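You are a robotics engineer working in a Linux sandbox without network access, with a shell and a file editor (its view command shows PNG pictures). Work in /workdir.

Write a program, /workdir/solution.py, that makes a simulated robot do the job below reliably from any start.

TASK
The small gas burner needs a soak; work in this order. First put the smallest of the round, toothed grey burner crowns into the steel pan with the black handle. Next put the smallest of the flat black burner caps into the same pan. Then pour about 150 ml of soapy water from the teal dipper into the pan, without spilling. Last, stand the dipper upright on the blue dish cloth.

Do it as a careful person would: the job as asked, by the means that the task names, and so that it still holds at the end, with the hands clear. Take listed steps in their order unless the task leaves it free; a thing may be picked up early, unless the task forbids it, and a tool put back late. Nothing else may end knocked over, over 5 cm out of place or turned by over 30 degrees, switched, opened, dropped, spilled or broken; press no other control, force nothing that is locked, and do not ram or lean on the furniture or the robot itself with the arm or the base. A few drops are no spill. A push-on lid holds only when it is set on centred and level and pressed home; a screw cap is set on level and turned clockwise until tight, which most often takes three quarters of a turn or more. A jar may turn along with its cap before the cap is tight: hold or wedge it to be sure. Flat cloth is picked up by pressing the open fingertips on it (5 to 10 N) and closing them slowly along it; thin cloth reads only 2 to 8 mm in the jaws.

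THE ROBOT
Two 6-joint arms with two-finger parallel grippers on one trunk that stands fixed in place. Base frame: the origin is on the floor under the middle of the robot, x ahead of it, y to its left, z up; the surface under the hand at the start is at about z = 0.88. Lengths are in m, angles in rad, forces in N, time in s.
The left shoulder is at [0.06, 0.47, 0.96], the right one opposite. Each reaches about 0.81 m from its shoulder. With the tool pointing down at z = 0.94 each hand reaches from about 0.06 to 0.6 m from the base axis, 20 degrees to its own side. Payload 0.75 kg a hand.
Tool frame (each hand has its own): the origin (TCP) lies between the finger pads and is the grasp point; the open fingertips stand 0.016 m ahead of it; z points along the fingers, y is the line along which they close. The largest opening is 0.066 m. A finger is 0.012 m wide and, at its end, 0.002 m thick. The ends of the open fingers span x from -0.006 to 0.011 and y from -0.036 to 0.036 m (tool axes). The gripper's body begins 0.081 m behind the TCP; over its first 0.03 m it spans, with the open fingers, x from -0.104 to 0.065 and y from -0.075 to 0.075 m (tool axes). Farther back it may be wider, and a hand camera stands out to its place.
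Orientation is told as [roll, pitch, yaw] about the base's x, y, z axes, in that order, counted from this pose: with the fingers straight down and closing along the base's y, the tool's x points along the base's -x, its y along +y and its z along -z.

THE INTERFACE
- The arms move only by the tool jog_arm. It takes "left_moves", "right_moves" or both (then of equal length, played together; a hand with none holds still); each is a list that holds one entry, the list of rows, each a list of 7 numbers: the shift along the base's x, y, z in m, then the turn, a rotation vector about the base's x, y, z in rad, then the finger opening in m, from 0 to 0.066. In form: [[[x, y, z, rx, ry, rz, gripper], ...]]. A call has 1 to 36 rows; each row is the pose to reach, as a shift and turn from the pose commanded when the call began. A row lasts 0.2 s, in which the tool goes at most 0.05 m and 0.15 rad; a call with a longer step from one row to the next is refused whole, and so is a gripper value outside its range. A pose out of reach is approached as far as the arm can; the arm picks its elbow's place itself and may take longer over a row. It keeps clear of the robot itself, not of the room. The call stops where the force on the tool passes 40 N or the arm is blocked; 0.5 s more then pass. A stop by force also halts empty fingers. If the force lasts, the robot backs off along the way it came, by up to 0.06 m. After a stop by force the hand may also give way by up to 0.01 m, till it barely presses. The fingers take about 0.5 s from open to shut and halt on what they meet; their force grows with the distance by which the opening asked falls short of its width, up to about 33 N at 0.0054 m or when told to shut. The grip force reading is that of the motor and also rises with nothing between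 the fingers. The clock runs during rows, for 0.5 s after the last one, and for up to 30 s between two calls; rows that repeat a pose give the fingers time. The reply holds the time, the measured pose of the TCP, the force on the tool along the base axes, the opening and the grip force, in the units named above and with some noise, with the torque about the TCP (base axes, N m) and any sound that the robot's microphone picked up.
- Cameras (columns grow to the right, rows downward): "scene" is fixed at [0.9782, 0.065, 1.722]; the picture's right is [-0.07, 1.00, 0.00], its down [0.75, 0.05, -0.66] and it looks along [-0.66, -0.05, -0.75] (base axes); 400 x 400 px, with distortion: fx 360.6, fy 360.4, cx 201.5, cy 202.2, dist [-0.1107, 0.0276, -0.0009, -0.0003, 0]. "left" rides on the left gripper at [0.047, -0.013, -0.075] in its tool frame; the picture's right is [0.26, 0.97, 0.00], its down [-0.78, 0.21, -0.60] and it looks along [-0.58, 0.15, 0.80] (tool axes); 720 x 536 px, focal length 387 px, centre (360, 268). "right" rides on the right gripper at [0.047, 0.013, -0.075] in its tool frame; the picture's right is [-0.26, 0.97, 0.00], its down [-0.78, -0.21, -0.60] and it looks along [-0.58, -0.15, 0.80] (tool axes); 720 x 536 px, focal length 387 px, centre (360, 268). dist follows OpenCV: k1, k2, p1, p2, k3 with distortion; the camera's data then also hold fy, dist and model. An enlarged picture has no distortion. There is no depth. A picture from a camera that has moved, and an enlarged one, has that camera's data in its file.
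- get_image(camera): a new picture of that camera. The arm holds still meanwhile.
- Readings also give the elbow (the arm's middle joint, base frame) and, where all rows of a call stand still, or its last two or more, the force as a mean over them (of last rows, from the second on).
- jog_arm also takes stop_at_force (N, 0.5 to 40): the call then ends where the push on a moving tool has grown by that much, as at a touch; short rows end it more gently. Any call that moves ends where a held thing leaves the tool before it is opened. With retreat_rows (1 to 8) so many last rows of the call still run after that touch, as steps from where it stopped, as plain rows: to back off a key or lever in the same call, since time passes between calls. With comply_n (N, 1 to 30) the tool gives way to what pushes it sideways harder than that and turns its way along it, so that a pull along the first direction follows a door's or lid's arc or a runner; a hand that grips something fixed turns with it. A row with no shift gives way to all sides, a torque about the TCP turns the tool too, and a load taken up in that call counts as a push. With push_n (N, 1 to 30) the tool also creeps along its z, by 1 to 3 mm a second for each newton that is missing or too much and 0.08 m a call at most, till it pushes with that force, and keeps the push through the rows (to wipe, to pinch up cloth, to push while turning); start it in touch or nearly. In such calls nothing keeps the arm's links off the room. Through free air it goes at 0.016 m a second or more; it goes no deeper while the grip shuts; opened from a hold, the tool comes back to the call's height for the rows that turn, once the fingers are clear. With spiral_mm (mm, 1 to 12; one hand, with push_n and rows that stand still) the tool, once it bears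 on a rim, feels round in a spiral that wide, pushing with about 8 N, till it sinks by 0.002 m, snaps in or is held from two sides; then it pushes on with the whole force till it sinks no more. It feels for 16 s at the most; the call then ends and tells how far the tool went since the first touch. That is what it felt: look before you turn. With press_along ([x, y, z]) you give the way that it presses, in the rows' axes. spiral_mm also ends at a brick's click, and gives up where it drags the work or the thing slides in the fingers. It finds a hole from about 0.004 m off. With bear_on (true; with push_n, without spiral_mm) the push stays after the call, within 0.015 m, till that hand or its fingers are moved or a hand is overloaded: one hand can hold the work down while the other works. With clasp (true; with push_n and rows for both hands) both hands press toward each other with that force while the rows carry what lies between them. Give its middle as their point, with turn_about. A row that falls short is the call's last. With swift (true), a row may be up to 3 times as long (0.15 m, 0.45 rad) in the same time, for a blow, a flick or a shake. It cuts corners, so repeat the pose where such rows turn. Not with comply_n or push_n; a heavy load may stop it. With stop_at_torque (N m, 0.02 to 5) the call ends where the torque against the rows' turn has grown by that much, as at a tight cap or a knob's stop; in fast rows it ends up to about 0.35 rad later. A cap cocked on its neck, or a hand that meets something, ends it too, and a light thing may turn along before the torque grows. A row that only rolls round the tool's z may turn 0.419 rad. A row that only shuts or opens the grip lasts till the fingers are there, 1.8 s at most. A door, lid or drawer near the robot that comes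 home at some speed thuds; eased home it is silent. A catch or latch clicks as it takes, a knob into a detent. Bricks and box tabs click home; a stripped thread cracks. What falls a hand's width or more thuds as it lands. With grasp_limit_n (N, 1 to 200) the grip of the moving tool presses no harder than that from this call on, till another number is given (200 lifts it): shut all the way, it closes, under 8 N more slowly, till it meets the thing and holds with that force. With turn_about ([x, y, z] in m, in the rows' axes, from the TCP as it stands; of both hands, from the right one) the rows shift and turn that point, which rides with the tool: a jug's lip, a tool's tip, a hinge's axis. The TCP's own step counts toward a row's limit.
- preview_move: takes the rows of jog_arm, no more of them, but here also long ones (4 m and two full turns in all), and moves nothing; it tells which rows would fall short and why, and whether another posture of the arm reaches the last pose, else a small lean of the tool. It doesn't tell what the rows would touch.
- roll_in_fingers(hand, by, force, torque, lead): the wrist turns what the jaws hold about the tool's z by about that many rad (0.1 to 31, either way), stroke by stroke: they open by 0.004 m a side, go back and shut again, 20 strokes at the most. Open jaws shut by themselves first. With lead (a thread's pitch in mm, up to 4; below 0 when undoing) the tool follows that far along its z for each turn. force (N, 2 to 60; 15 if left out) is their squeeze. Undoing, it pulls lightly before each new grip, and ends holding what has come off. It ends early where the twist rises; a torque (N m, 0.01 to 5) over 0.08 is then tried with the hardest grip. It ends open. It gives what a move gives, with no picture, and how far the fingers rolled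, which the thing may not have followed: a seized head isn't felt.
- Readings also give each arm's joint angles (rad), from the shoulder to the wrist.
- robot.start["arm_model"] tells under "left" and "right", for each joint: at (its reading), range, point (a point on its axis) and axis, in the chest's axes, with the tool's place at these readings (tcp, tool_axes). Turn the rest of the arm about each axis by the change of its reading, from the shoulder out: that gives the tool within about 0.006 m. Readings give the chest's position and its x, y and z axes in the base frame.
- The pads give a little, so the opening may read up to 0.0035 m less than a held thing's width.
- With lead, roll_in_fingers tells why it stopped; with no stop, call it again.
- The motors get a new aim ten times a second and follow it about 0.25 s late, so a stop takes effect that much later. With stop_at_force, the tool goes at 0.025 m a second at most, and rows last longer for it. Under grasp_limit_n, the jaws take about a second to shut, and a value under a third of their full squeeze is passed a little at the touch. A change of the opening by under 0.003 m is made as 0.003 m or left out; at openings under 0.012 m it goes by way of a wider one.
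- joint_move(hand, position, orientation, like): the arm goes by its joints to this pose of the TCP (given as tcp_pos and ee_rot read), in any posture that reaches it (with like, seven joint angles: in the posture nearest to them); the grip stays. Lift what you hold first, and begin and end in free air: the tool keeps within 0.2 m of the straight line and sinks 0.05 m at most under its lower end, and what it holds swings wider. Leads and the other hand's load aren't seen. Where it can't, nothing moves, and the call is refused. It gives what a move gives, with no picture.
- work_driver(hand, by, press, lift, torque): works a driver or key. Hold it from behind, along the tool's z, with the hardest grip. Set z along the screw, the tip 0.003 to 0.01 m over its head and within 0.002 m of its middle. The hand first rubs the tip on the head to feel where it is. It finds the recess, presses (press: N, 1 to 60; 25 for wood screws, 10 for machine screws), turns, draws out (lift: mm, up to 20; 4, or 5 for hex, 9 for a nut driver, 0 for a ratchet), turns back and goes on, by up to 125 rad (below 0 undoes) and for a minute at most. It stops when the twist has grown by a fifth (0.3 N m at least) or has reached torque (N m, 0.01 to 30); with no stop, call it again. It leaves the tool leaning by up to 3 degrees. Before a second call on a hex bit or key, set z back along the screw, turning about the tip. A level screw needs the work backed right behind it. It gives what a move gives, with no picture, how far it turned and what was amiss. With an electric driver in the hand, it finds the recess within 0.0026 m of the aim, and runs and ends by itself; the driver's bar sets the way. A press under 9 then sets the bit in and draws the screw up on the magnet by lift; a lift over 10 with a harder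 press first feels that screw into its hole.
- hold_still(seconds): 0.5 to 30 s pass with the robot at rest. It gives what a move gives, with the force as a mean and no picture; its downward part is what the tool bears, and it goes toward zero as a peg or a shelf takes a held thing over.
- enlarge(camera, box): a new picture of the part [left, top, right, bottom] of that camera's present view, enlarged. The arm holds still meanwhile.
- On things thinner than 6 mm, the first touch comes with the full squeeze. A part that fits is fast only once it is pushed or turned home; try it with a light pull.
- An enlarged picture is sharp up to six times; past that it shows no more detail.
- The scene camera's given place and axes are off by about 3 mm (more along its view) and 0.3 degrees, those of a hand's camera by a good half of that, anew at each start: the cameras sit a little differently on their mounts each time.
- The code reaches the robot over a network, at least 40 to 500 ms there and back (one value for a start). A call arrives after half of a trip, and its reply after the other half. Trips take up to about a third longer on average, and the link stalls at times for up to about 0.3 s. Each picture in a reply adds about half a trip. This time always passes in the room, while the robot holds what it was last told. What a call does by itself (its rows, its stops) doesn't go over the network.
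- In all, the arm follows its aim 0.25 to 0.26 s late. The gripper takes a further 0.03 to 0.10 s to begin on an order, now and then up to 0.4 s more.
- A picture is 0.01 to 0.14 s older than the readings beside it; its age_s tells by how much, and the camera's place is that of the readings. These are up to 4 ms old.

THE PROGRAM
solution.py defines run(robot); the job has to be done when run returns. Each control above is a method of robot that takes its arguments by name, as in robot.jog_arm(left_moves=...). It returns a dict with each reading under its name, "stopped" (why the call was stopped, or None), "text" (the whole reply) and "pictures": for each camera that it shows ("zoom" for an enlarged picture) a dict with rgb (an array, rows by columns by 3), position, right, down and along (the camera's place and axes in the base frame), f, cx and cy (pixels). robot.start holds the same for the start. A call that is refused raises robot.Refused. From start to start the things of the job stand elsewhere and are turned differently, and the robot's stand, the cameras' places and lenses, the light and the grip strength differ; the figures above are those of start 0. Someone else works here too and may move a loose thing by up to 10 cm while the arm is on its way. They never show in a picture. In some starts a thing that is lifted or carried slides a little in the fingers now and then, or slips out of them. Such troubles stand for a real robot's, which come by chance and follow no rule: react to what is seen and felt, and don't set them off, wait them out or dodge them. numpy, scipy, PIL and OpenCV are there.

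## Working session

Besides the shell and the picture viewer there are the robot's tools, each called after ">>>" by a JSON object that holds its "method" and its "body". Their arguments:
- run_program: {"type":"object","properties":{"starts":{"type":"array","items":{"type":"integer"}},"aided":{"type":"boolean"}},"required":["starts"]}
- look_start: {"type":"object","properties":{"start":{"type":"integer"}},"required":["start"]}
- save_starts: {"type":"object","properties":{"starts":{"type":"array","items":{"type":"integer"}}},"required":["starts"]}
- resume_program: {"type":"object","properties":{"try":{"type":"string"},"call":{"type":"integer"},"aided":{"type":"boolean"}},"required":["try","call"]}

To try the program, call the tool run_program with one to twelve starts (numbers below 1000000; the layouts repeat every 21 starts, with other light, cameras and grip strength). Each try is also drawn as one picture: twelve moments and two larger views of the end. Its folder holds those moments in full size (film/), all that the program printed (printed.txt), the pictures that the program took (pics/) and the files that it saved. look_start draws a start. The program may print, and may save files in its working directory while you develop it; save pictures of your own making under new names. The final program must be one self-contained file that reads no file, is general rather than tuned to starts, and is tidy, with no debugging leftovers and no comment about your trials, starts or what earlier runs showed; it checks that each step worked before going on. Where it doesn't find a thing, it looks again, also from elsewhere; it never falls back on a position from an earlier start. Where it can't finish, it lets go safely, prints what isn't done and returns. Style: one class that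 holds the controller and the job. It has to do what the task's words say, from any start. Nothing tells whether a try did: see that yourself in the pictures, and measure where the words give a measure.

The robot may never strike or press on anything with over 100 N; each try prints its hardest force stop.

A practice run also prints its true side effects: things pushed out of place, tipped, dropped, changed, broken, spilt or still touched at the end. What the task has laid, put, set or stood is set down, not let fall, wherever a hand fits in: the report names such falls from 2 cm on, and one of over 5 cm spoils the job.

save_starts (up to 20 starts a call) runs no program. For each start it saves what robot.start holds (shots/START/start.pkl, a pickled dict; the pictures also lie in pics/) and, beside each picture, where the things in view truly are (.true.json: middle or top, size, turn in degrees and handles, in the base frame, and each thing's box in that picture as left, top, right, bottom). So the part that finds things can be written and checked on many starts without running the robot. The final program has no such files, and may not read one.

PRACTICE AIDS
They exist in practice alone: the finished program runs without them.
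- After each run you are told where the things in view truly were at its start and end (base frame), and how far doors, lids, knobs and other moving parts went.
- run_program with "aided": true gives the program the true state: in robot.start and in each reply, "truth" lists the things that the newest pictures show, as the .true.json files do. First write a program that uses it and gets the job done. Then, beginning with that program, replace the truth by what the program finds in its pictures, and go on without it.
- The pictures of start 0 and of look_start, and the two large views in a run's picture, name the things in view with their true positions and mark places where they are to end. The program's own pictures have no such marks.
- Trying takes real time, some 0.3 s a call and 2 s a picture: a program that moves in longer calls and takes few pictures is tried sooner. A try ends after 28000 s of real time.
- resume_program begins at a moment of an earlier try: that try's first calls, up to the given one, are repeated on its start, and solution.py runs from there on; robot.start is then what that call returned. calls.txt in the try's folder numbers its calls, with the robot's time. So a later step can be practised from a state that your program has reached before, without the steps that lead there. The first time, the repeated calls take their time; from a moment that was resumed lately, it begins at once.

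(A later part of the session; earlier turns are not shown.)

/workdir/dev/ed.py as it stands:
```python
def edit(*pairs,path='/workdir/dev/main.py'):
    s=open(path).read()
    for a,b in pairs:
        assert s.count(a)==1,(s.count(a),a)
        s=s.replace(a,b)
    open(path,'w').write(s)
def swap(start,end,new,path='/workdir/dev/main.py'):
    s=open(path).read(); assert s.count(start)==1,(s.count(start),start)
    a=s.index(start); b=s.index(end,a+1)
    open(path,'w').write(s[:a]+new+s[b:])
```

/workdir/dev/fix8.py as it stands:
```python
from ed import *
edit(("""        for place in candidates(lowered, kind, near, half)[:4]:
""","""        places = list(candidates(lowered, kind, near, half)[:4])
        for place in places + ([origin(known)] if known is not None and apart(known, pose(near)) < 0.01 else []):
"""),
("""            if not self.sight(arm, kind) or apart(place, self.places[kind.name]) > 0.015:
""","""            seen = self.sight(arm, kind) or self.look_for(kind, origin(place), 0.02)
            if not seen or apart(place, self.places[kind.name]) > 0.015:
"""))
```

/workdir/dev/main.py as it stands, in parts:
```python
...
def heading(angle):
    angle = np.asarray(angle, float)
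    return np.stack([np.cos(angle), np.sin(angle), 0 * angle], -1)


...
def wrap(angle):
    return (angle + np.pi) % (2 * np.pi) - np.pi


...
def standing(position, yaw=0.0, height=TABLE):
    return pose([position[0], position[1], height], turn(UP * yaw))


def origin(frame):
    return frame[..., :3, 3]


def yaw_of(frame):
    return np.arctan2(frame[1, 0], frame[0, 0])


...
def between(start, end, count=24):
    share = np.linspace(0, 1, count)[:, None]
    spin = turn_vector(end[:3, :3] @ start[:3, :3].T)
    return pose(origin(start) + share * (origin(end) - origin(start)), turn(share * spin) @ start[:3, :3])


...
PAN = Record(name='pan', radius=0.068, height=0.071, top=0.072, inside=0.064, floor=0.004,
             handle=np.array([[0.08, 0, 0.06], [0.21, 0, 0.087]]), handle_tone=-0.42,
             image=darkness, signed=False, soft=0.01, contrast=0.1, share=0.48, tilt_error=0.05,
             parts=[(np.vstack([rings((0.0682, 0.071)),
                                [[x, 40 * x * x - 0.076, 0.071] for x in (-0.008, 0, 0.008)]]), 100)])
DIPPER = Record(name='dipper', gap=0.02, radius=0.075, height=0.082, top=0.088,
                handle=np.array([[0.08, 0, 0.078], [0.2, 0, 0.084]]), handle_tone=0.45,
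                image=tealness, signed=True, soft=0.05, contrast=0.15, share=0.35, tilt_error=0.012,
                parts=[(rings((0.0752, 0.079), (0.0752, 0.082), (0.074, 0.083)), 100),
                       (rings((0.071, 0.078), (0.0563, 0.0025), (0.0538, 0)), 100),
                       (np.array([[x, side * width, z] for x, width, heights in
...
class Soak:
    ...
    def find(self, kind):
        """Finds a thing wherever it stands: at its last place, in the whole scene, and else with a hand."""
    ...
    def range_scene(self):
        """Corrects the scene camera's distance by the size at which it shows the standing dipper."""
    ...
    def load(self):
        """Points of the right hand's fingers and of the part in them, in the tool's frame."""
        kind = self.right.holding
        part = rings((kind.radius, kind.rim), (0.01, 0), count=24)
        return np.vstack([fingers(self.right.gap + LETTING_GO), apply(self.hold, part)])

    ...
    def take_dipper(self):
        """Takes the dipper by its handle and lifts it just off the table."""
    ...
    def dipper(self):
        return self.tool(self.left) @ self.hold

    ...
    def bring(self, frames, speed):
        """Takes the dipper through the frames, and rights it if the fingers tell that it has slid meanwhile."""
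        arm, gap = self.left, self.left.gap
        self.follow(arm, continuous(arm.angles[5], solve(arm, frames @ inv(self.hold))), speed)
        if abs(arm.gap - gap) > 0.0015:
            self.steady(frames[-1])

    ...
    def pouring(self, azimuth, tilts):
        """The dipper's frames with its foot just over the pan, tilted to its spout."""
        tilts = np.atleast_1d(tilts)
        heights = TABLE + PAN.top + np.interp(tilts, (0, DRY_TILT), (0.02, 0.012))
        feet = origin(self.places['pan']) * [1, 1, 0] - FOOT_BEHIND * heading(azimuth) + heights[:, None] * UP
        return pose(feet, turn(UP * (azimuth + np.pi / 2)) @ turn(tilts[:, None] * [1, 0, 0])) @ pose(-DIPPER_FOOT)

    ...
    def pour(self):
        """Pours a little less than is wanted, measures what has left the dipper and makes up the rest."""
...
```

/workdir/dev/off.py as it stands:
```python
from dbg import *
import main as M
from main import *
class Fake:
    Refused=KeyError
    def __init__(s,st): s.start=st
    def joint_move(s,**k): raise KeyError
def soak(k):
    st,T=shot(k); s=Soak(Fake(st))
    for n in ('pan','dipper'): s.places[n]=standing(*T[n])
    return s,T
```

```bash
cd /workdir; ls runs | tr '\n' ' ' | cut -c1-3000; echo; cat dev/stub.py; cat dev/harness.py; python - <<'E'
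import json
print(json.dumps(json.load(open('/workdir/shots/0/pics/000_scene.true.json')))[:2500])
E
```

```text
003_start0 004_start0 005_start4 006_start8 007_start0 007_start8 008_start0 008_start1 008_start6 009_start0 010_start21 010_start22 010_start23 010_start24 010_start25 010_start26 010_start27 010_start28 010_start29 010_start30 010_start31 010_start32 011_start42 011_start43 012_start0 012_start26 013_start12 013_start20 013_start6 014_start1 015_start44 015_start45 015_start46 015_start47 016_start12 016_start20 017_start37 017_start40 017_start42 017_start44 017_start46 017_start48 018_start37 018_start40 018_start42 018_start44 018_start46 018_start48 019_start23 019_start26 019_start42 019_start44 019_start45 019_start46 019_start47 019_start48 020_start40 020_start49 020_start50 020_start51 020_start52 020_start53 020_start54 020_start55 021_start40 021_start50 021_start52 021_start55 022_start40 022_start48 022_start51 022_start52 022_start55 022_start57 023_start42 023_start44 023_start49 023_start57 024_start40 024_start48 024_start51 024_start52 024_start55 024_start57 025_start40 026_start55 026_start58 026_start59 026_start60 026_start61 026_start62 026_start63 026_start64 026_start65 026_start66 026_start67 026_start68 027_start58 027_start62 027_start63 027_start67 028_start40 029_start100 029_start101 029_start102 029_start103 029_start104 029_start105 029_start106 029_start107 029_start108 029_start109 029_start110 029_start111 030_start112 030_start113 030_start114 030_start115 030_start116 030_start117 030_start118 030_start119 030_start120 030_start121 030_start122 030_start123 031_start0 032_start101 032_start110 032_start111 032_start115 032_start120 032_start48 032_start55 032_start61 033_start101 034_start101 035_start130 035_start131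 035_start132 035_start133 035_start134 035_start135 035_start136 035_start137 035_start138 035_start139 035_start140 035_start141 036_start142 036_start143 036_start144 036_start145 036_start146 036_start147 036_start148 036_start149 036_start150 036_start151 036_start152 036_start153 037_start160 037_start161 037_start162 037_start163 037_start164 037_start165 037_start166 037_start167 037_start168 037_start169 037_start170 037_start171 038_start160 038_start161 038_start164 038_start167 038_start171 039_start164 040_start164 041_start164 042_start164 043_start167 044_start169 044_start174 044_start181 044_start185 044_start186 044_start188 045_start200 045_start201 045_start202 045_start203 045_start204 045_start205 045_start206 045_start207 045_start208 045_start209 045_start210 045_start211 

def run(robot):
    s = robot.start
    print({k: v for k, v in s.items() if k.startswith('left') or k == 'time_s'})
    r = robot.get_image(camera='scene')
    for t in r.get('truth', []):
        if t['name'] in ('water dipper', 'milk pan'):
            print({k: v for k, v in t.items() if k not in ('box', 'size')})


# ======== debug harness (practice only) ========
import pickle, time, traceback, functools
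np.set_printoptions(precision=4, suppress=True, linewidth=200)
def lean_of(frame): return np.arccos(np.clip(abs(frame[2, 2]), 0, 1))
LOG=[]; TRUTH={}; OUT=[]
def say(*a): OUT.append(' '.join(str(x) for x in a))
def true_place(name):
    key={'pan':'milk pan','dipper':'water dipper','cap':'small burner cap','crown':'small burner crown','cloth':'dish cloth'}[name]
    t=TRUTH.get(key)
    if t is None: return np.full(3,np.nan)
    if name in('pan','dipper'):
        p=np.array(t['handles'][0])-{'pan':.16,'dipper':.135}[name]*heading(np.radians(t['yaw'])); p[2]=t['foot_top_z'][0]; return p
    return np.r_[t['centre'][:2],t.get('foot_top_z',[.88])[0]]
class Spy:
    def __init__(s,r):
        s.r=r; s.start=r.start; s.Refused=r.Refused; s.t=0; s.add('start',{},r.start)
    def add(s,n,k,o):
        for t in o.get('truth',[]): TRUTH[t['name']]=t
        s.t=o.get('time_s',s.t)
        o=dict(o); o['pictures']={c:{**p,'rgb':None,'jpg':cv2.imencode('.png' if c=='zoom' else '.jpg',p['rgb'],[cv2.IMWRITE_JPEG_QUALITY,95])[1]} for c,p in o.get('pictures',{}).items()}
        LOG.append((n,k,o))
        x=[l for l in o.get('text','').split('\n') if not l.startswith(('left_','right_','time','chest','taken')) and 'joints allow' not in l and 'times;' not in l and l]
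        if n!='start' and (x or o.get('stopped')): say('   >>',len(LOG)-1,o.get('stopped'),x)
    def __getattr__(s,n):
        def f(**k):
            o=getattr(s.r,n)(**k); s.add(n,k,o); return o
        return f
def brief(x):
    if isinstance(x,Record): return getattr(x,'name','view')
    if isinstance(x,np.ndarray) and x.shape==(4,4): return f'<{origin(x)} y{np.degrees(yaw_of(x)):.0f} l{np.degrees(lean_of(x)):.1f}>'
    if isinstance(x,np.ndarray): return str(x) if x.size<8 else '[..]'
    if isinstance(x,float): return f'{x:.4g}'
    if callable(x) or isinstance(x,(list,tuple)): return '.'
    return str(x)
DEPTH=[0]; STATE=[]
def trace(name,extra=None):
    if not hasattr(Soak,name): return
    f=getattr(Soak,name)
    @functools.wraps(f)
    def g(s,*a,**k):
        DEPTH[0]+=1; n0=len(LOG); c=time.process_time()
        try: r=f(s,*a,**k)
        except RuntimeError as e:
            say(' '*(DEPTH[0]-1)+f'[{n0}-{len(LOG)-1} t{s.robot.t:.0f}] {name}({", ".join(map(brief,a))}) !! {e}'); raise
        finally: DEPTH[0]-=1
        say(' '*DEPTH[0]+f'[{n0}-{len(LOG)-1} t{s.robot.t:.0f} c{time.process_time()-c:.1f}] {name}({", ".join(map(brief,a))}) -> {brief(r)}',extra(s,r,*a) if extra else '')
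        return r
    setattr(Soak,name,g)
def err(s,kind):
    return f'err {((origin(s.places[kind.name])-true_place(kind.name))*1000).round(1)} yaw {np.degrees(yaw_of(s.places[kind.name])):.1f}' if kind.name in s.places else ''
def moved(s,r,arm,frame,*a):
    t=s.tool(arm); return f'miss {((origin(t)-origin(frame))*1000).round(1)} {np.degrees(turn_vector(t[:3,:3]@frame[:3,:3].T)).round(1)} F {LOG[-1][2].get(arm.name+"_force")} m {margin(arm,arm.angles):.2f}'
trace('move',moved); trace('travel',moved)
trace('grip',lambda s,r,arm,*a:f'gap {arm.gap} F {LOG[-1][2].get(arm.name+"_force")} z {s.tool(arm)[2,3]:.4f}')
trace('look_for',lambda s,r,k,*a:err(s,k))
trace('sight',lambda s,r,arm,k,*a:err(s,k)+f' dq {np.degrees(arm.offsets).round(1)} T {(arm.shift*1000).round(1)} m {(arm.mount_shift*1000).round(1)}')
trace('lies_in_pan',lambda s,r,k:err(s,k)+f' true rel {((true_place(k.name)-true_place("pan"))*1000).round(1)} tilt {TRUTH.get("small burner "+k.name,{}).get("tilt")} pan {true_place("pan")}')
def held(s,*a):
    t=TRUTH.get('water dipper',{}); d=s.dipper(); H=apply(d,np.array([[.135,0,.082]]))[0]
    if 'handles' not in t: return f'D {brief(d)} gap {s.left.gap}'
    return f"D {brief(d)} tiltxy {np.degrees(np.arcsin(d[2,:2])).round(1)} true tilt {t.get('tilt')} yaw {t.get('yaw')} foot {t.get('foot_top_z')} low {apply(d,DIPPER_BODY)[:,2].min():.4f} dH {((H-t['handles'][0])*1000).round(1)} gap {s.left.gap}"
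for n in ['watch_dipper','carry','bring']: trace(n,held)
for n in ['plan_pinch','plan_setting','pick','set_in_pan','take_dipper','pour','stand_dipper','set_down','plan_pour','plan_standing','find','survey','put_in_pan','hover']: trace(n)
trace('see_cloth',lambda s,r:f'{r.mean(0) if len(r) else None} n {len(r)}')
trace('tip',lambda s,*a:f'tipped {np.degrees(s.tipped):.2f}')
trace('gauge',lambda s,r,*a:f'poured {(s.full or r)-r:.0f} held_back {r-water_below(s.tipped,DIPPER_LIP):.0f}')
trace('range_scene',lambda s,r:f'{s.scene_shift}')
JOGS=[]
_jog=Soak.jog
def jog(s,arm,path):
    b=(arm.angles.copy(),arm.asked.copy(),arm.slack.copy()); r=_jog(s,arm,path)
    JOGS.append((len(LOG)-1,arm.name,getattr(arm.holding,'name',None),*b,np.array(path),arm.angles.copy(),arm.asked.copy(),arm.slack.copy())); return r
Soak.jog=jog
_fit=fit
def fit(view,kind,frame,*a):
    r=_fit(view,kind,frame,*a)
    say(' '*DEPTH[0]+f' . fit {kind.name} pic {len(LOG)-1} {brief(r[0])} share {r[1]:.2f}')
    STATE.append((len(LOG)-1,kind.name,view.frame.copy(),frame,r[0],r[1]))
    return r
def run(robot):
    spy=Spy(robot); s=None
    try:
        s=Soak(spy); (experiment if 'experiment' in globals() else Soak.run)(s)
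    except Exception: say(traceback.format_exc()); print(traceback.format_exc()[-300:])
    finally:
        if s is not None and 'pan' in s.places and 'experiment' not in globals(): s.zoom(origin(s.places['pan'])+UP*.03,.09); STATE.append((len(LOG)-1,'end',s.scene_shift,s.places))
        open('trace.txt','w').write('\n'.join(OUT)+'\n')
        pickle.dump(LOG,open('log.pkl','wb')); pickle.dump(STATE,open('fits.pkl','wb')); pickle.dump(JOGS,open('jogs.pkl','wb'))
trace('check_place'); trace('put_back'); trace('draw_back')
trace('low_way',lambda s,r,*a:f'low {r[1]} of {len(r[0])}')
def followed(s,r,arm,path,*a):
    t=s.tool(arm); e=true_tool(arm,path[-1])[0]
    return f'at {origin(t)} miss {((origin(t)-origin(e))*1000).round(1)} q3 {arm.angles[2]:.2f} gap {arm.gap}'

_follow=Soak.follow
def follow(s,arm,path,*a):
    n0=len(LOG); r=_follow(s,arm,path,*a)
    if arm is s.right and arm.holding: say(' '*DEPTH[0]+f'[{n0}-{len(LOG)-1} t{s.robot.t:.0f}] follow',followed(s,r,arm,path))
    return r
Soak.follow=follow
{"time_s": 0.0, "things": [{"name": "small burner crown", "centre": [0.314, -0.317, 0.89], "size": [0.047, 0.047, 0.02], "yaw": 63.0, "tilt": 0, "foot_top_z": [0.88, 0.9], "box": [79, 206, 96, 219]}, {"name": "milk pan", "centre": [0.342, -0.009, 0.929], "size": [0.288, 0.145, 0.098], "yaw": -171.0, "tilt": 0, "foot_top_z": [0.88, 0.978], "handles": [[0.259, -0.025, 0.956]], "box": [162, 171, 217, 270]}, {"name": "small burner cap", "centre": [0.344, -0.175, 0.882], "size": [0.054, 0.054, 0.005], "yaw": -70.0, "tilt": 0, "foot_top_z": [0.88, 0.885], "box": [123, 218, 141, 233]}, {"name": "water dipper", "centre": [0.38, 0.265, 0.925], "size": [0.282, 0.162, 0.091], "yaw": 96.0, "tilt": 0, "foot_top_z": [0.88, 0.971], "handles": [[0.367, 0.333, 0.962]], "box": [235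, 205, 341, 261]}, {"name": "dish cloth", "centre": [0.628, 0.113, 0.881], "corners": [[0.728, 0.02, 0.881], [0.72, 0.217, 0.881], [0.521, 0.21, 0.881], [0.529, 0.013, 0.881]], "top_z": 0.883, "own_corners": [[0.521, 0.21, 0.881], [0.529, 0.013, 0.881], [0.728, 0.02, 0.881], [0.72, 0.217, 0.881]], "lies_open": 1.0, "box": [184, 286, 274, 369]}]}
```

```bash
cd /workdir/dev; cat fix9.py; echo ======; cat t9.py; echo =====; cat t19.py; echo ====; cat t56.py; echo ====; cat p_head.py | head -40; for r in 007 008 009 012 013 014; do for d in ../runs/${r}_*; do echo "== $d"; head -c 600 $d/printed.txt; done; done
```

```text
from ed import *
edit(("""    return 1000 * np.sum(radii ** 2""","""    return FILLED_SHARE * 1000 * np.sum(radii ** 2"""),
("""HELD_BACK = 140.0
""","""HELD_BACK = 101.0
# Water is this share of the volume that the cone under its visible edge has.
FILLED_SHARE = 0.885
"""),
("self.poured > WANTED_ML - 12","self.poured > WANTED_ML - 14"),
("(0 if self.tipped else 10)","(0 if self.tipped else 2)"),
("pose(-UP * 0.005) @ goal @ inv(self.hold), 0.12","pose(-UP * 0.001) @ goal @ inv(self.hold), 0.12"),
("""        self.grip(arm, arm.gap + LETTING_GO)
        self.move(arm, aim(pan, 0.1), 0.4)
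""","""        self.places[kind.name] = standing(origin(self.tool(arm) @ self.hold), height=TABLE + PAN.floor)
        self.grip(arm, arm.gap + LETTING_GO)
        self.move(arm, aim(pan, 0.1), 0.4)
"""))
swap("    def lies_in_pan(self, kind):","    def put_in_pan(self, kind):",'''    def lies_in_pan(self, kind):
        """Looks into the pan for the part, from another side if need be."""
        arm, expected = self.right, self.places.pop(kind.name, None)
        self.grip(arm, OPEN)
        for twist in (0.0, 1.2, -1.2):
            if self.peer(arm, origin(self.places['pan']), 0.2, twist, 0.15):
                self.sight(arm, PAN)
                spread = (0.01, 0.01, 0.008, 0.15, 0.15, 0.05)
                frame = self.spot(self.hand_view(arm), kind, origin(self.places['pan']), 0.045, spread, TABLE + PAN.floor)
                if frame is not None and self.in_pan(origin(frame), kind):
                    self.places[kind.name] = frame if expected is None or apart(expected, frame) > 0.025 else expected
                    return True
        return False

''')
======
from off import *
import sys
ims=[]
for r in sys.argv[1:]:
    L=pickle.load(open(f'/workdir/runs/{r}/log.pkl','rb')); F=pickle.load(open(f'/workdir/runs/{r}/fits.pkl','rb'))
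    for i,k,vf,f0,f,sh in F:
        p=L[i][2]['pictures'].get('zoom')
        if k!='dipper' or p is None or lean_of(f)>.14: continue
        v=view_of(unpack(p)); v.frame=vf
        if pixel_size(v,origin(f))>.0007: continue
        ang=np.radians(np.arange(-90,270,.5)); H=np.arange(.088,.03,-.0005)
        wall=apply(f,heading(ang)[None]*(0.0545+.19*H)[:,None,None]+UP*H[:,None,None])
        im=sample(v.rgb,project(v,wall)).copy()
        line=water_line(v,f); a=np.radians(np.arange(-60,241,2.))
        t=origin(v.frame)-origin(f); 
        for aa,hh in zip(a,line):
            if np.isfinite(hh): cv2.circle(im,(int((np.degrees(aa)+90)*2),int((.088-hh)/.0005)),1,(255,0,0),-1)
        label(im,f'{r} {i} {np.nanpercentile(line,[15,50])*1000} sh {sh:.2f}'); ims.append(im)
print(len(ims)); tile(ims[:26],2)
=====
from off import *
import sys
r=sys.argv[1]
L=pickle.load(open(f'/workdir/runs/{r}/log.pkl','rb')); F=pickle.load(open(f'/workdir/runs/{r}/fits.pkl','rb'))
for f in F:
    if f[1]=='dipper' and f[0]>=int(sys.argv[2]) and f[5]>0.5 and 'zoom' in L[f[0]][2]['pictures'] and lean_of(f[4])<0.05:
        v=view_of(unpack(L[f[0]][2]['pictures']['zoom'])); v.frame=f[2]
        line=water_line(v,f[4]); print(f[0],origin(f[4]).round(3),np.isfinite(line).sum(),water_below(0,UP*np.nanpercentile(line,30)).round())
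for n in map(int,sys.argv[3:]):
    name,k,o=L[n]; print(n,o['text'][:900]); 
    if 'left_moves' in k: print(np.array(k['left_moves'][0]).round(4))
====
from off import *
import glob,re,sys
rows=[]
for d in sorted(sum([glob.glob(f'/workdir/runs/{p}*') for p in sys.argv[1:]],[])):
    T=open(d+'/trace.txt').read(); ev=re.findall(r'gauge\(\S+\) -> (\S+)|tip\((\S+), (\S+), (\S+)\) -> None tipped (\S+)',T)
    B=[float(x) for x in re.findall(r'bring\(\[\.\.\], 0\.1\) -> None D <.*? l(\S+)>',T)]
    w=None;k=0;last=None;out=[]
    for g,az,dry,tilt,tp in ev:
        if g:
            g=float(g)
            if last: rows.append((k,full,w,g,*last,B[k-1])); out.append(f'cmd {last[0]:.1f} arm {B[k-1]:.1f} seen {last[1]:.1f} -> {full-g:.0f} hb {g-water_below(np.radians(last[1]),DIPPER_LIP):.0f}')
            else: full=g if w is None else full
            w=g; last=None
        else: k+=1; last=(np.degrees(float(tilt)),float(tp))
    if len(out)>1: print(d[-12:],f'{full:.0f}',' | '.join(out))
R=np.array(rows); wb=lambda a:np.array([water_below(np.radians(x),DIPPER_LIP) for x in a])
for k in (1,2):
    r=R[R[:,0]==k]; print(k,len(r),'poured',(r[:,1]-r[:,3]).mean(),(r[:,1]-r[:,3]).std())
    for name,c in (('cmd',4),('seen',5),('arm',6)):
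        h=r[:,3]-wb(r[:,c]); print('  ',name,'hb',h.mean().round(1),h.std().round(1))
print(wb([29,30,31]))
i2=np.where(R[:,0]==2)[0]; a,b=R[i2-1],R[i2]
for w in (0,.3,.5,.7,1):
    e=(b[:,3]-wb(b[:,4]))-(a[:,3]-wb(w*a[:,5]+(1-w)*a[:,4])); print('w seen',w,e.mean().round(1),e.std().round(1),np.abs(e).max().round(0))
r=R[R[:,0]==1]; print(np.sort((r[:,1]-r[:,3]).round()))
====
"""Puts the small burner's crown and cap into the pan, pours 150 ml of soapy water on them
and stands the dipper on the dish cloth."""
from types import SimpleNamespace as Record

import cv2
import numpy as np
from scipy.optimize import brentq, least_squares
from scipy.spatial.transform import Rotation

TABLE = 0.88
UP = np.array([0.0, 0.0, 1.0])
TOOL_DOWN = np.diag([-1.0, 1.0, -1.0])
norm = np.linalg.norm


# ---------------------------------------------------------------- geometry

def turn(vector):
    return Rotation.from_rotvec(vector).as_matrix()


def turn_vector(matrix):
    return Rotation.from_matrix(matrix).as_rotvec()


def heading(angle):
    angle = np.asarray(angle, float)
    return np.stack([np.cos(angle), np.sin(angle), 0 * angle], -1)


def wrap(angle):
    return (angle + np.pi) % (2 * np.pi) - np.pi


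def pose(position, rotation=np.eye(3)):
    matrix = np.eye(4)
    matrix[:3, :3], matrix[:3, 3] = rotation, position
    return matrix


== ../runs/007_start0
   shut 12 [0.384, 0.265, 0.925] 98.0 0 [0.88, 0.971] | [0.3708, 0.293, 0.9338] [0.003, -0.501, -1.475] 0.0185 32.7
   lift 16 [0.382, 0.266, 0.926] 98.0 1 [0.879, 0.974] | [0.3684, 0.294, 0.9353] [-0.017, -0.489, -1.464] 0.0185 32.9
   lift 19 [0.38, 0.268, 0.93] 98.0 3 [0.877, 0.983] | [0.3671, 0.2954, 0.9395] [-0.042, -0.475, -1.455] 0.0185 32.6
   lift 22 [0.38, 0.268, 0.938] 98.0 3 [0.884, 0.992] | [0.367, 0.2958, 0.9482] [-0.049, -0.471, -1.452] 0.0185 32.9
   lift 25 [0.38, 0.268, 0.95] 98.0 3 [0.896, 1.004] | [0.3678, 0.2955, 0.9602] [-0.05, -0.472, -1.45] 0.0185 32.8
   up 28 [0.389, == ../runs/007_start8
   shut 13 [0.387, 0.245, 0.925] 113.0 0 [0.88, 0.971] | [0.3674, 0.2699, 0.9336] [0.002, -0.499, -1.231] 0.0183 33.1
   lift 17 [0.385, 0.247, 0.926] 113.0 0 [0.88, 0.972] | [0.3654, 0.2715, 0.9341] [-0.019, -0.482, -1.211] 0.0183 32.6
   lift 20 [0.384, 0.249, 0.93] 113.0 3 [0.878, 0.982] | [0.3649, 0.2723, 0.9394] [-0.037, -0.464, -1.204] 0.0183 33.0
   lift 23 [0.383, 0.249, 0.939] 113.0 3 [0.885, 0.993] | [0.3648, 0.2727, 0.9486] [-0.042, -0.456, -1.201] 0.0183 32.7
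   lift 26 [0.385, 0.248, 0.95] 113.0 3 [0.897, 1.004] | [0.3661, 0.2722, 0.9603] [-0.044, -0.456, -1.199] 0.0183 32.7
   up== ../runs/008_start0
== ../runs/008_start1
== ../runs/008_start6
== ../runs/009_start0
[[-0.5073 -0.4564  0.731 ]
 [-0.2602  0.8898  0.3749]
 [-0.8215  0.     -0.5702]]
   >> 10 None ['right hand out of reach, approached as far as the arm can: row 7 (row 7: joint 6 at its end (1 is at the shoulder); short by 0.003 m and 0.122 rad)']
   >> 11 None ['right hand out of reach, approached as far as the arm can: row 2 (row 2: joint 6 at its end (1 is at the shoulder); short by 0.002 m and 0.122 rad)']
   >> 12 None ['right hand out of reach, approached as far as the arm can: row 2 (row 2: joint 6 at its end (1 is at the shoulder); short by 0.002 m and 0.122 rad)']
right [ 12.  12. -12== ../runs/012_start0
== ../runs/012_start26
== ../runs/013_start12
== ../runs/013_start20

                                   ~~~~~~~^^^^^^^^^^^^^^^^^^^^
  File "solution.py", line 996, in g
    try: r=f(s,*a,**k)
           ~^^^^^^^^^^
  File "solution.py", line 872, in carry
    raise RuntimeError('there is no way to carry the dipper')
RuntimeError: there is no way to carry the dipper

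== ../runs/013_start6
== ../runs/014_start1
b, 12) for a, b in zip(stops, stops[1:])]))
           ~~~~~~~~~~~^^^^^^^^^^^^^^^^^^^^^^^^^^^^^^^^^^^^^^^^^^^^^^^^^^^^^^^^^^^^^^^^^^^^^^^^^^^
  File "solution.py", line 430, in follow
    raise RuntimeError(f'the {arm.name} arm does not reach there')
RuntimeError: the right arm does not reach there
```

```bash
cd /workdir/runs; for d in 012_start0 012_start26 013_start6 014_start1 016_start12 031_start0; do echo "== $d"; ls $d | tr '\n' ' '; awk '/^def experiment/,0' $d/solution.py | head -30; grep -h "gauge\|tip(" $d/trace.txt 2>/dev/null | cut -c1-140; done; ls -la --time-style=full-iso ../dev/fix9.py ../dev/fix8.py; ls -ld --time-style=full-iso 01[2-7]_* | awk '{print $7,$9}' | cut -c1-8,19-
```

```text
== 012_start0
calls.txt film film.png fits.pkl log.pkl pics printed.txt solution.py trace.txt def experiment(s):
    s.park(s.left); s.park(s.right)
    s.find(DIPPER); s.range_scene(); say('scene shift',s.scene_shift); s.find(DIPPER); s.find(PAN)
    standing_gauge(s,'before')
    s.learn_arm(s.left,DIPPER,0.17)
    assert s.take_dipper()
    s.find(PAN); az=s.plan_pour(); s.carry(s.pouring(az,0)[0])
    v0=s.gauge()
    for out in (110,150):
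        tilt=brentq(lambda t: water_below(t,DIPPER_LIP)-(v0-out),.05,1.2); say('tilt',np.degrees(tilt))
        s.look_for(PAN,origin(s.places['pan']),.12)
        s.tip(az,tilt); say('poured',v0-s.gauge())
    g=s.plan_standing(s.find_cloth()); say('cloth',true_place('cloth'))
    s.carry(pose(UP*.05)@g); s.gauge(); s.set_down(g); s.park(s.left)
    standing_gauge(s,'after')
    s.zoom(origin(s.places['pan'])+UP*.03,.12)
[36-37 t69 c0.1] gauge() -> 639.2 
[39-51 t97 c0.3] tip(0.1745, 0.3841) -> None 
[52-53 t99 c0.1] gauge() -> 639.3 
[55-68 t129 c0.3] tip(0.1745, 0.4173) -> None 
[69-70 t132 c0.1] gauge() -> 639.2 
[73-74 t143 c0.0] gauge() -> 639.2 
== 012_start26
calls.txt film film.png fits.pkl log.pkl pics printed.txt solution.py trace.txt def experiment(s):
    s.park(s.left); s.park(s.right)
    s.find(DIPPER); s.range_scene(); say('scene shift',s.scene_shift); s.find(DIPPER); s.find(PAN)
    standing_gauge(s,'before')
    s.learn_arm(s.left,DIPPER,0.17)
    assert s.take_dipper()
    s.find(PAN); az=s.plan_pour(); s.carry(s.pouring(az,0)[0])
    v0=s.gauge()
    for out in (110,150):
        tilt=brentq(lambda t: water_below(t,DIPPER_LIP)-(v0-out),.05,1.2); say('tilt',np.degrees(tilt))
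        s.look_for(PAN,origin(s.places['pan']),.12)
        s.tip(az,tilt); say('poured',v0-s.gauge())
    g=s.plan_standing(s.find_cloth()); say('cloth',true_place('cloth'))
    s.carry(pose(UP*.05)@g); s.gauge(); s.set_down(g); s.park(s.left)
    standing_gauge(s,'after')
    s.zoom(origin(s.places['pan'])+UP*.03,.12)
[36-37 t74 c0.1] gauge() -> 652.8 
[39-51 t104 c0.3] tip(0, 0.3728) -> None 
[52-53 t107 c0.1] gauge() -> 646.6 
[55-67 t138 c0.3] tip(0, 0.4061) -> None 
[68-69 t140 c0.1] gauge() -> 639.2 
[73-74 t155 c0.1] gauge() -> 625.8 
== 013_start6
calls.txt film film.png fits.pkl jogs.pkl log.pkl pics printed.txt solution.py trace.txt def experiment(s):
    s.park(s.left); s.park(s.right)
    s.find(DIPPER); s.range_scene(); say('scene shift',s.scene_shift); s.find(DIPPER); s.find(PAN)
    standing_gauge(s,'before')
    s.learn_arm(s.left,DIPPER,0.17)
    assert s.take_dipper()
    s.find(PAN); az=s.plan_pour(); s.carry(s.pouring(az,0)[0])
    v0=s.gauge()
    for tilt in np.radians([26,29,32]):
        s.look_for(PAN,origin(s.places['pan']),.12)
        s.tip(az,tilt); say('poured',v0-s.gauge())
    g=s.plan_standing(s.find_cloth()); say('cloth',true_place('cloth'))
    s.carry(pose(UP*.05)@g); s.gauge(); s.set_down(g); s.park(s.left)
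    standing_gauge(s,'after')
    s.zoom(origin(s.places['pan'])+UP*.03,.12)
[37-38 t72 c0.1] gauge() -> 631.6 
[40-52 t100 c0.4] tip(-0.1745, 0.4538) -> None 
[53-54 t103 c0.1] gauge() -> 608.5 
[56-68 t133 c0.3] tip(-0.1745, 0.5061) -> None 
[69-70 t135 c0.1] gauge() -> 538.1 
[72-85 t168 c0.4] tip(-0.1745, 0.5585) -> None 
[86-87 t171 c0.0] gauge() -> 461.7 
[91-92 t185 c0.0] gauge() -> 448.7 
== 014_start1
calls.txt film film.png fits.pkl jogs.pkl log.pkl pics printed.txt solution.py trace.txt def experiment(s):
    s.survey(); a=s.right
    def pan():
        s.overview(); return true_place('pan')
    bias=origin(s.places['pan'])-true_place('pan'); bias[2]=0
    out=np.arctan2(*(origin(s.places['pan'])-a.points[1])[1::-1])
    for gap,tips,lean in ((.06,.008,0),(.06,.008,.3),(.053,.014,.27)):
        R=turn(UP*(out+np.pi/2))@turn([0,lean,0])@TOOL_DOWN
        def at(p,dz=0): return pose(p*[1,1,0]+UP*(TABLE+tips+dz)-R[:,2]*.016+R[:,2]*[1,1,0]*.066/np.cos(lean),R)
        P=pan()+bias; s.grip(a,gap)
        s.travel(a,at(P,.09)); s.move(a,at(P,.08),.4,.0015); s.move(a,at(P),.3,.0015)
        say('PAN in',gap,tips,lean,((pan()+bias-P)*1000).round(1),'tip offset',((origin(at(P)@pose(UP*.016))-P)*1000).round(1))
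        for d in (0,np.pi,np.pi/2,-np.pi/2):
            e=heading(out+np.pi/2+d)
            s.move(a,at(P+e*.022),.2,.002)
            got=origin(s.tool(a))-origin(at(P)); Q=pan()+bias
            say('PAN dir',round(np.degrees(d)),'free',round(1000*(got-(Q-P))@e,1),'side',round(1000*(got-(Q-P))@np.cross(UP,e),1),'moved',round(1000*(Q-P)@e,1))
            P=Q; s.move(a,at(P),.3,.002)
        s.move(a,at(P,.09),.3)
== 016_start12
calls.txt film film.png fits.pkl jogs.pkl log.pkl pics printed.txt solution.py trace.txt def experiment(s):
    arm=s.right
    s.survey()
    for lean,axes in ((0,[(1,0),(-1,0),(0,1),(0,-1)]),(0.375,[(1,0),(-1,0)])):
        s.peer(arm,origin(s.places['pan']),.2,0,.15); s.sight(arm,PAN); s.sight(arm,PAN)
        P=origin(s.places['pan'])*[1,1,0]; T0=true_place('pan')
        out=np.arctan2(*(P-arm.points[1])[1::-1])
        R=turn(UP*(out+(np.pi/2 if lean else 0)))@turn([0,lean,0])@TOOL_DOWN
        if not lean: R=turn(heading(out-np.pi/2)*0.0)@R
        G=pose(P+UP*(TABLE+.012)+R[:,2]*[1,1,0]*.06,R)@pose([-.002,0,-.016])
        s.grip(arm,.054); s.travel(arm,pose(UP*.085)@G); s.move(arm,pose(UP*.075)@G,.4,.002)
        s.sight(arm,PAN); say('HOVER pic',len(LOG)-1)
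        s.move(arm,pose(UP*.03)@G,.3,.002); s.sight(arm,PAN); s.move(arm,G,.3,.002); s.sight(arm,PAN)
        off=origin(s.places['pan'])-true_place('pan'); say('offset',off, 'pan moved',true_place('pan')-T0)
        for ax in axes:
            d=R@[*ax,0]*[1,1,0]; d/=norm(d); T1=true_place('pan')
            for k in (8,14,20,26):
                s.move(arm,pose(d*k/1000)@G,.2); s.overview()
                s.places['pan']=standing(true_place('pan')+off,yaw_of(s.places['pan']))
                say('RES lean',lean,ax,k,'hand',round(1000*(origin(s.tool(arm))-origin(G))@d,1),'pan',((true_place('pan')-T1)*1000).round(1),'rel along',round(1000*(origin(s.tool(arm))-origin(G)-(true_place('pan')-T0))@d,1),'model room',round(1000*s.clearance(apply(s.tool(arm),hand(arm.gap)),ignore=['crown','cap'],in_pan=True),1))
            s.move(arm,G,.2)
        s.move(arm,pose(UP*.1)@G,.4)
== 031_start0
calls.txt film film.png fits.pkl jogs.pkl log.pkl pics printed.txt solution.py trace.txt def experiment(s):
    arm=s.left
    s.find(DIPPER); s.range_scene(); s.find(DIPPER); s.find(PAN)
    s.park(s.right); s.learn_arm(arm,DIPPER,.17)
    s.close_in(arm,DIPPER,lambda place,back:s.before(arm,place@HANDLE_GRIP,back),(0.13,0.085))
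    place=s.places['dipper']
    R=turn(UP*np.pi)@turn([0,-0.05,0])@TOOL_DOWN
    for d in (-.03,-.008,0,.01,.02,.03,.038,.046,.052,.058,.062):
        try: s.move(arm,place@pose(np.array([.112,0,.082])+d*R[:,2],R),.4,.0015)
        except RuntimeError as e: print(d,e); break
        if d<-.02: continue
        s.grip(arm,0); t=inv(place)@s.tool(arm)
        print(d,'tcp',(origin(t)*1e3).round(1),'gap',arm.gap,LOG[-1][2]['left_grip_force'],LOG[-1][2]['left_force'])
        if d in (.03,.058): s.zoom(origin(s.tool(arm))+UP*.04,.09); s.hand_view(arm)
        s.grip(arm,.05)
    s.grip(arm,OPEN); s.withdraw(arm); s.grip(arm,0)
    c=origin(s.scene.frame); p=np.array([.45,.2,1.05]); a=bearing(p,c)
    for y in (0,np.pi/2):
        s.travel(arm,pose(p,turn(UP*(wrap(2*(a+y))/2))@TOOL_DOWN)); s.zoom(p+UP*.05,.09)
-rw-r--r-- 1 agent agent  547 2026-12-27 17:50:50.930356787 +0000 ../dev/fix8.py
-rw-r--r-- 1 agent agent 1678 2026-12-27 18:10:32.119262844 +0000 ../dev/fix9.py
16:08:45 012_start0
16:10:16 012_start26
16:23:29 013_start12
16:12:58 013_start20
16:21:46 013_start6
16:30:47 014_start1
16:48:56 015_start44
16:57:19 015_start45
16:55:03 015_start46
17:04:17 015_start47
17:10:26 016_start12
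17:10:51 016_start20
17:45:06 017_start37
17:39:48 017_start40
17:47:52 017_start42
17:48:26 017_start44
17:46:16 017_start46
17:43:56 017_start48
```

```bash
cd /workdir; cat > dev/exp8.py <<'E'

def experiment(s):
    s.find(DIPPER); s.range_scene(); s.find(DIPPER); s.find(PAN)
    s.take_dipper()
    d=s.dipper(); az=wrap(yaw_of(d)-np.pi/2)
    s.places['pan']=standing(origin(d)+0.08*heading(az),0.0)
    s.check_place=lambda *a:None; s.find=lambda *a:None; s.plan_pour=lambda:az
    s.bring(between(d,s.pouring(az,0)[0],8),0.4)
    s.pour()
    print('gauge: full',round(s.full),'poured',round(s.poured))
E
cat dev/main.py dev/harness.py dev/exp8.py > solution.py
```

```text
(no output)
```

>>> {"method": "run_program", "body": {"starts": [201,203,205,210,207], "aided": true}}

```text
start 201: the program ran to its end; ended at 95 s after 53 calls; force stops 0; side effects: spilled 145 ml or g; dipper is still touched; something was spilt; picture: runs/046_start201/film.png
truly, at the start (base frame, m): small burner crown middle [0.303, -0.32, 0.89], turned -33.0 degrees; milk pan middle [0.354, -0.121, 0.929], turned -151.0 degrees; small burner cap middle [0.492, -0.328, 0.882], turned 0.0 degrees; water dipper middle [0.383, 0.194, 0.925], turned 110.0 degrees; dish cloth middle [0.628, 0.063, 0.881], its own corners [[0.521, 0.159, 0.881], [0.529, -0.037, 0.881], [0.728, -0.03, 0.881], [0.72, 0.167, 0.881]], 100% lying open; washing up bowl middle [0.685, 0.455, 0.955], turned 0.0 degrees
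truly, at the end (base frame, m): small burner crown middle [0.303, -0.32, 0.89], turned -33.0 degrees; milk pan middle [0.354, -0.121, 0.929], turned -151.0 degrees; small burner cap middle [0.492, -0.328, 0.882], turned 0.0 degrees; water dipper middle [0.379, 0.194, 1.017], turned 111.0 degrees; dish cloth middle [0.628, 0.063, 0.881], its own corners [[0.521, 0.159, 0.881], [0.529, -0.037, 0.881], [0.728, -0.03, 0.881], [0.72, 0.167, 0.881]], 100% lying open; dish brush middle [0.68, 0.225, 0.9], turned -4.0 degrees; washing up bowl middle [0.685, 0.455, 0.955], turned 0.0 degrees; wok burner ring middle [0.615, -0.578, 0.883], turned -90.0 degrees
gauge: full 566 poured 146

start 203: the program ran to its end; ended at 160 s after 66 calls; force stops 0; side effects: spilled 152 ml or g; dipper is still touched; something was spilt; picture: runs/046_start203/film.png
truly, at the start (base frame, m): small burner crown middle [0.266, -0.103, 0.89], turned 168.0 degrees; milk pan middle [0.515, -0.064, 0.929], turned 0.0 degrees; small burner cap middle [0.414, -0.257, 0.882], turned -132.0 degrees; water dipper middle [0.346, 0.332, 0.925], turned 77.0 degrees; dish cloth middle [0.628, 0.113, 0.881], its own corners [[0.521, 0.209, 0.881], [0.529, 0.013, 0.881], [0.728, 0.02, 0.881], [0.72, 0.217, 0.881]], 100% lying open
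truly, at the end (base frame, m): small burner crown middle [0.266, -0.103, 0.89], turned 168.0 degrees; milk pan middle [0.515, -0.064, 0.929], turned 0.0 degrees; small burner cap middle [0.414, -0.257, 0.882], turned -132.0 degrees; water dipper middle [0.344, 0.333, 1.017], turned 78.0 degrees; dish cloth middle [0.628, 0.113, 0.881], its own corners [[0.521, 0.209, 0.881], [0.529, 0.013, 0.881], [0.728, 0.02, 0.881], [0.72, 0.217, 0.881]], 100% lying open; washing up bowl middle [0.685, 0.505, 0.955], turned 0.0 degrees; dish brush middle [0.68, 0.275, 0.9], turned -4.0 degrees; wok burner ring middle [0.615, -0.528, 0.883], turned -90.0 degrees
truly, parts that move: top drawer slides from 0 (shut) to 475 (open) mm: 0 at the start, 0 to 0 on the way, 0 at the end
gauge: full 570 poured 144

start 205: the program ran to its end; ended at 131 s after 67 calls; force stops 0; side effects: spilled 148 ml or g; dipper is still touched; something was spilt; picture: runs/046_start205/film.png
truly, at the start (base frame, m): small burner crown middle [0.453, -0.209, 0.89], turned -130.0 degrees; milk pan middle [0.362, 0.016, 0.929], turned 170.0 degrees; small burner cap middle [0.369, -0.238, 0.882], turned -103.0 degrees; water dipper middle [0.352, 0.355, 0.925], turned 74.0 degrees; dish cloth middle [0.628, 0.163, 0.881], its own corners [[0.521, 0.259, 0.881], [0.529, 0.063, 0.881], [0.728, 0.07, 0.881], [0.72, 0.267, 0.881]], 100% lying open
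truly, at the end (base frame, m): small burner crown middle [0.453, -0.209, 0.89], turned -130.0 degrees; milk pan middle [0.362, 0.016, 0.929], turned 170.0 degrees; small burner cap middle [0.369, -0.238, 0.882], turned -103.0 degrees; water dipper middle [0.349, 0.356, 1.017], turned 76.0 degrees; dish cloth middle [0.628, 0.163, 0.881], its own corners [[0.521, 0.259, 0.881], [0.529, 0.063, 0.881], [0.728, 0.07, 0.881], [0.72, 0.267, 0.881]], 100% lying open; washing up bowl middle [0.685, 0.555, 0.955], turned 0.0 degrees; dish brush middle [0.68, 0.325, 0.9], turned -4.0 degrees; wok burner ring middle [0.615, -0.478, 0.883], turned -90.0 degrees
truly, parts that move: top drawer slides from 0 (shut) to 475 (open) mm: 0 at the start, 0 to 0 on the way, 0 at the end
gauge: full 566 poured 139

start 210: the program ran to its end; ended at 100 s after 53 calls; force stops 0; side effects: spilled 140 ml or g; dipper is still touched; something was spilt; picture: runs/046_start210/film.png
truly, at the start (base frame, m): small burner crown middle [0.314, -0.317, 0.89], turned 63.0 degrees; milk pan middle [0.342, -0.009, 0.929], turned -171.0 degrees; small burner cap middle [0.344, -0.175, 0.882], turned -70.0 degrees; water dipper middle [0.38, 0.265, 0.925], turned 96.0 degrees; dish cloth middle [0.628, 0.113, 0.881], its own corners [[0.521, 0.209, 0.881], [0.529, 0.013, 0.881], [0.728, 0.02, 0.881], [0.72, 0.217, 0.881]], 100% lying open
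truly, at the end (base frame, m): small burner crown middle [0.314, -0.317, 0.89], turned 63.0 degrees; milk pan middle [0.342, -0.009, 0.929], turned -171.0 degrees; small burner cap middle [0.344, -0.175, 0.882], turned -70.0 degrees; water dipper middle [0.38, 0.268, 1.017], turned 95.0 degrees; dish cloth middle [0.628, 0.113, 0.881], its own corners [[0.521, 0.209, 0.881], [0.529, 0.013, 0.881], [0.728, 0.02, 0.881], [0.72, 0.217, 0.881]], 100% lying open; dish brush middle [0.68, 0.275, 0.9], turned -4.0 degrees; washing up bowl middle [0.685, 0.505, 0.955], turned 0.0 degrees; wok burner ring middle [0.615, -0.528, 0.883], turned -90.0 degrees
truly, parts that move: top drawer slides from 0 (shut) to 475 (open) mm: 0 at the start, 0 to 0 on the way, 0 at the end
gauge: full 561 poured 144

start 207: the program ran to its end; ended at 400 s after 166 calls; force stops 0; side effects: spilled 100 ml or g; dipper is still touched; something was spilt; picture: runs/046_start207/film.png
truly, at the start (base frame, m): small burner crown middle [0.363, -0.237, 0.89], turned 178.0 degrees; milk pan middle [0.515, -0.014, 0.929], turned 0.0 degrees; small burner cap middle [0.439, -0.207, 0.882], turned 169.0 degrees; water dipper middle [0.335, 0.309, 0.925], turned 54.0 degrees; dish cloth middle [0.628, 0.163, 0.881], its own corners [[0.521, 0.259, 0.881], [0.529, 0.063, 0.881], [0.728, 0.07, 0.881], [0.72, 0.267, 0.881]], 100% lying open
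truly, at the end (base frame, m): small burner crown middle [0.363, -0.237, 0.89], turned 178.0 degrees; milk pan middle [0.515, -0.014, 0.929], turned 0.0 degrees; small burner cap middle [0.439, -0.207, 0.882], turned 169.0 degrees; water dipper middle [0.334, 0.31, 1.02], turned 54.0 degrees; dish cloth middle [0.628, 0.163, 0.881], its own corners [[0.521, 0.259, 0.881], [0.529, 0.063, 0.881], [0.728, 0.07, 0.881], [0.72, 0.267, 0.881]], 100% lying open; dish brush middle [0.68, 0.325, 0.9], turned -4.0 degrees; washing up bowl middle [0.685, 0.555, 0.955], turned 0.0 degrees; wok burner ring middle [0.615, -0.478, 0.883], turned -90.0 degrees
truly, parts that move: top drawer slides from 0 (shut) to 475 (open) mm: 0 at the start, 0 to 0 on the way, 0 at the end
lution.py", line 1441, in experiment
    s.pour()
    ~~~~~~^^
  File "solution.py", line 1374, in g
    try: r=f(s,*a,**k)
           ~^^^^^^^^^^
  File "solution.py", line 1227, in pour
    raise RuntimeError('the water does not run as it should')
RuntimeError: the water does not run as it should
```

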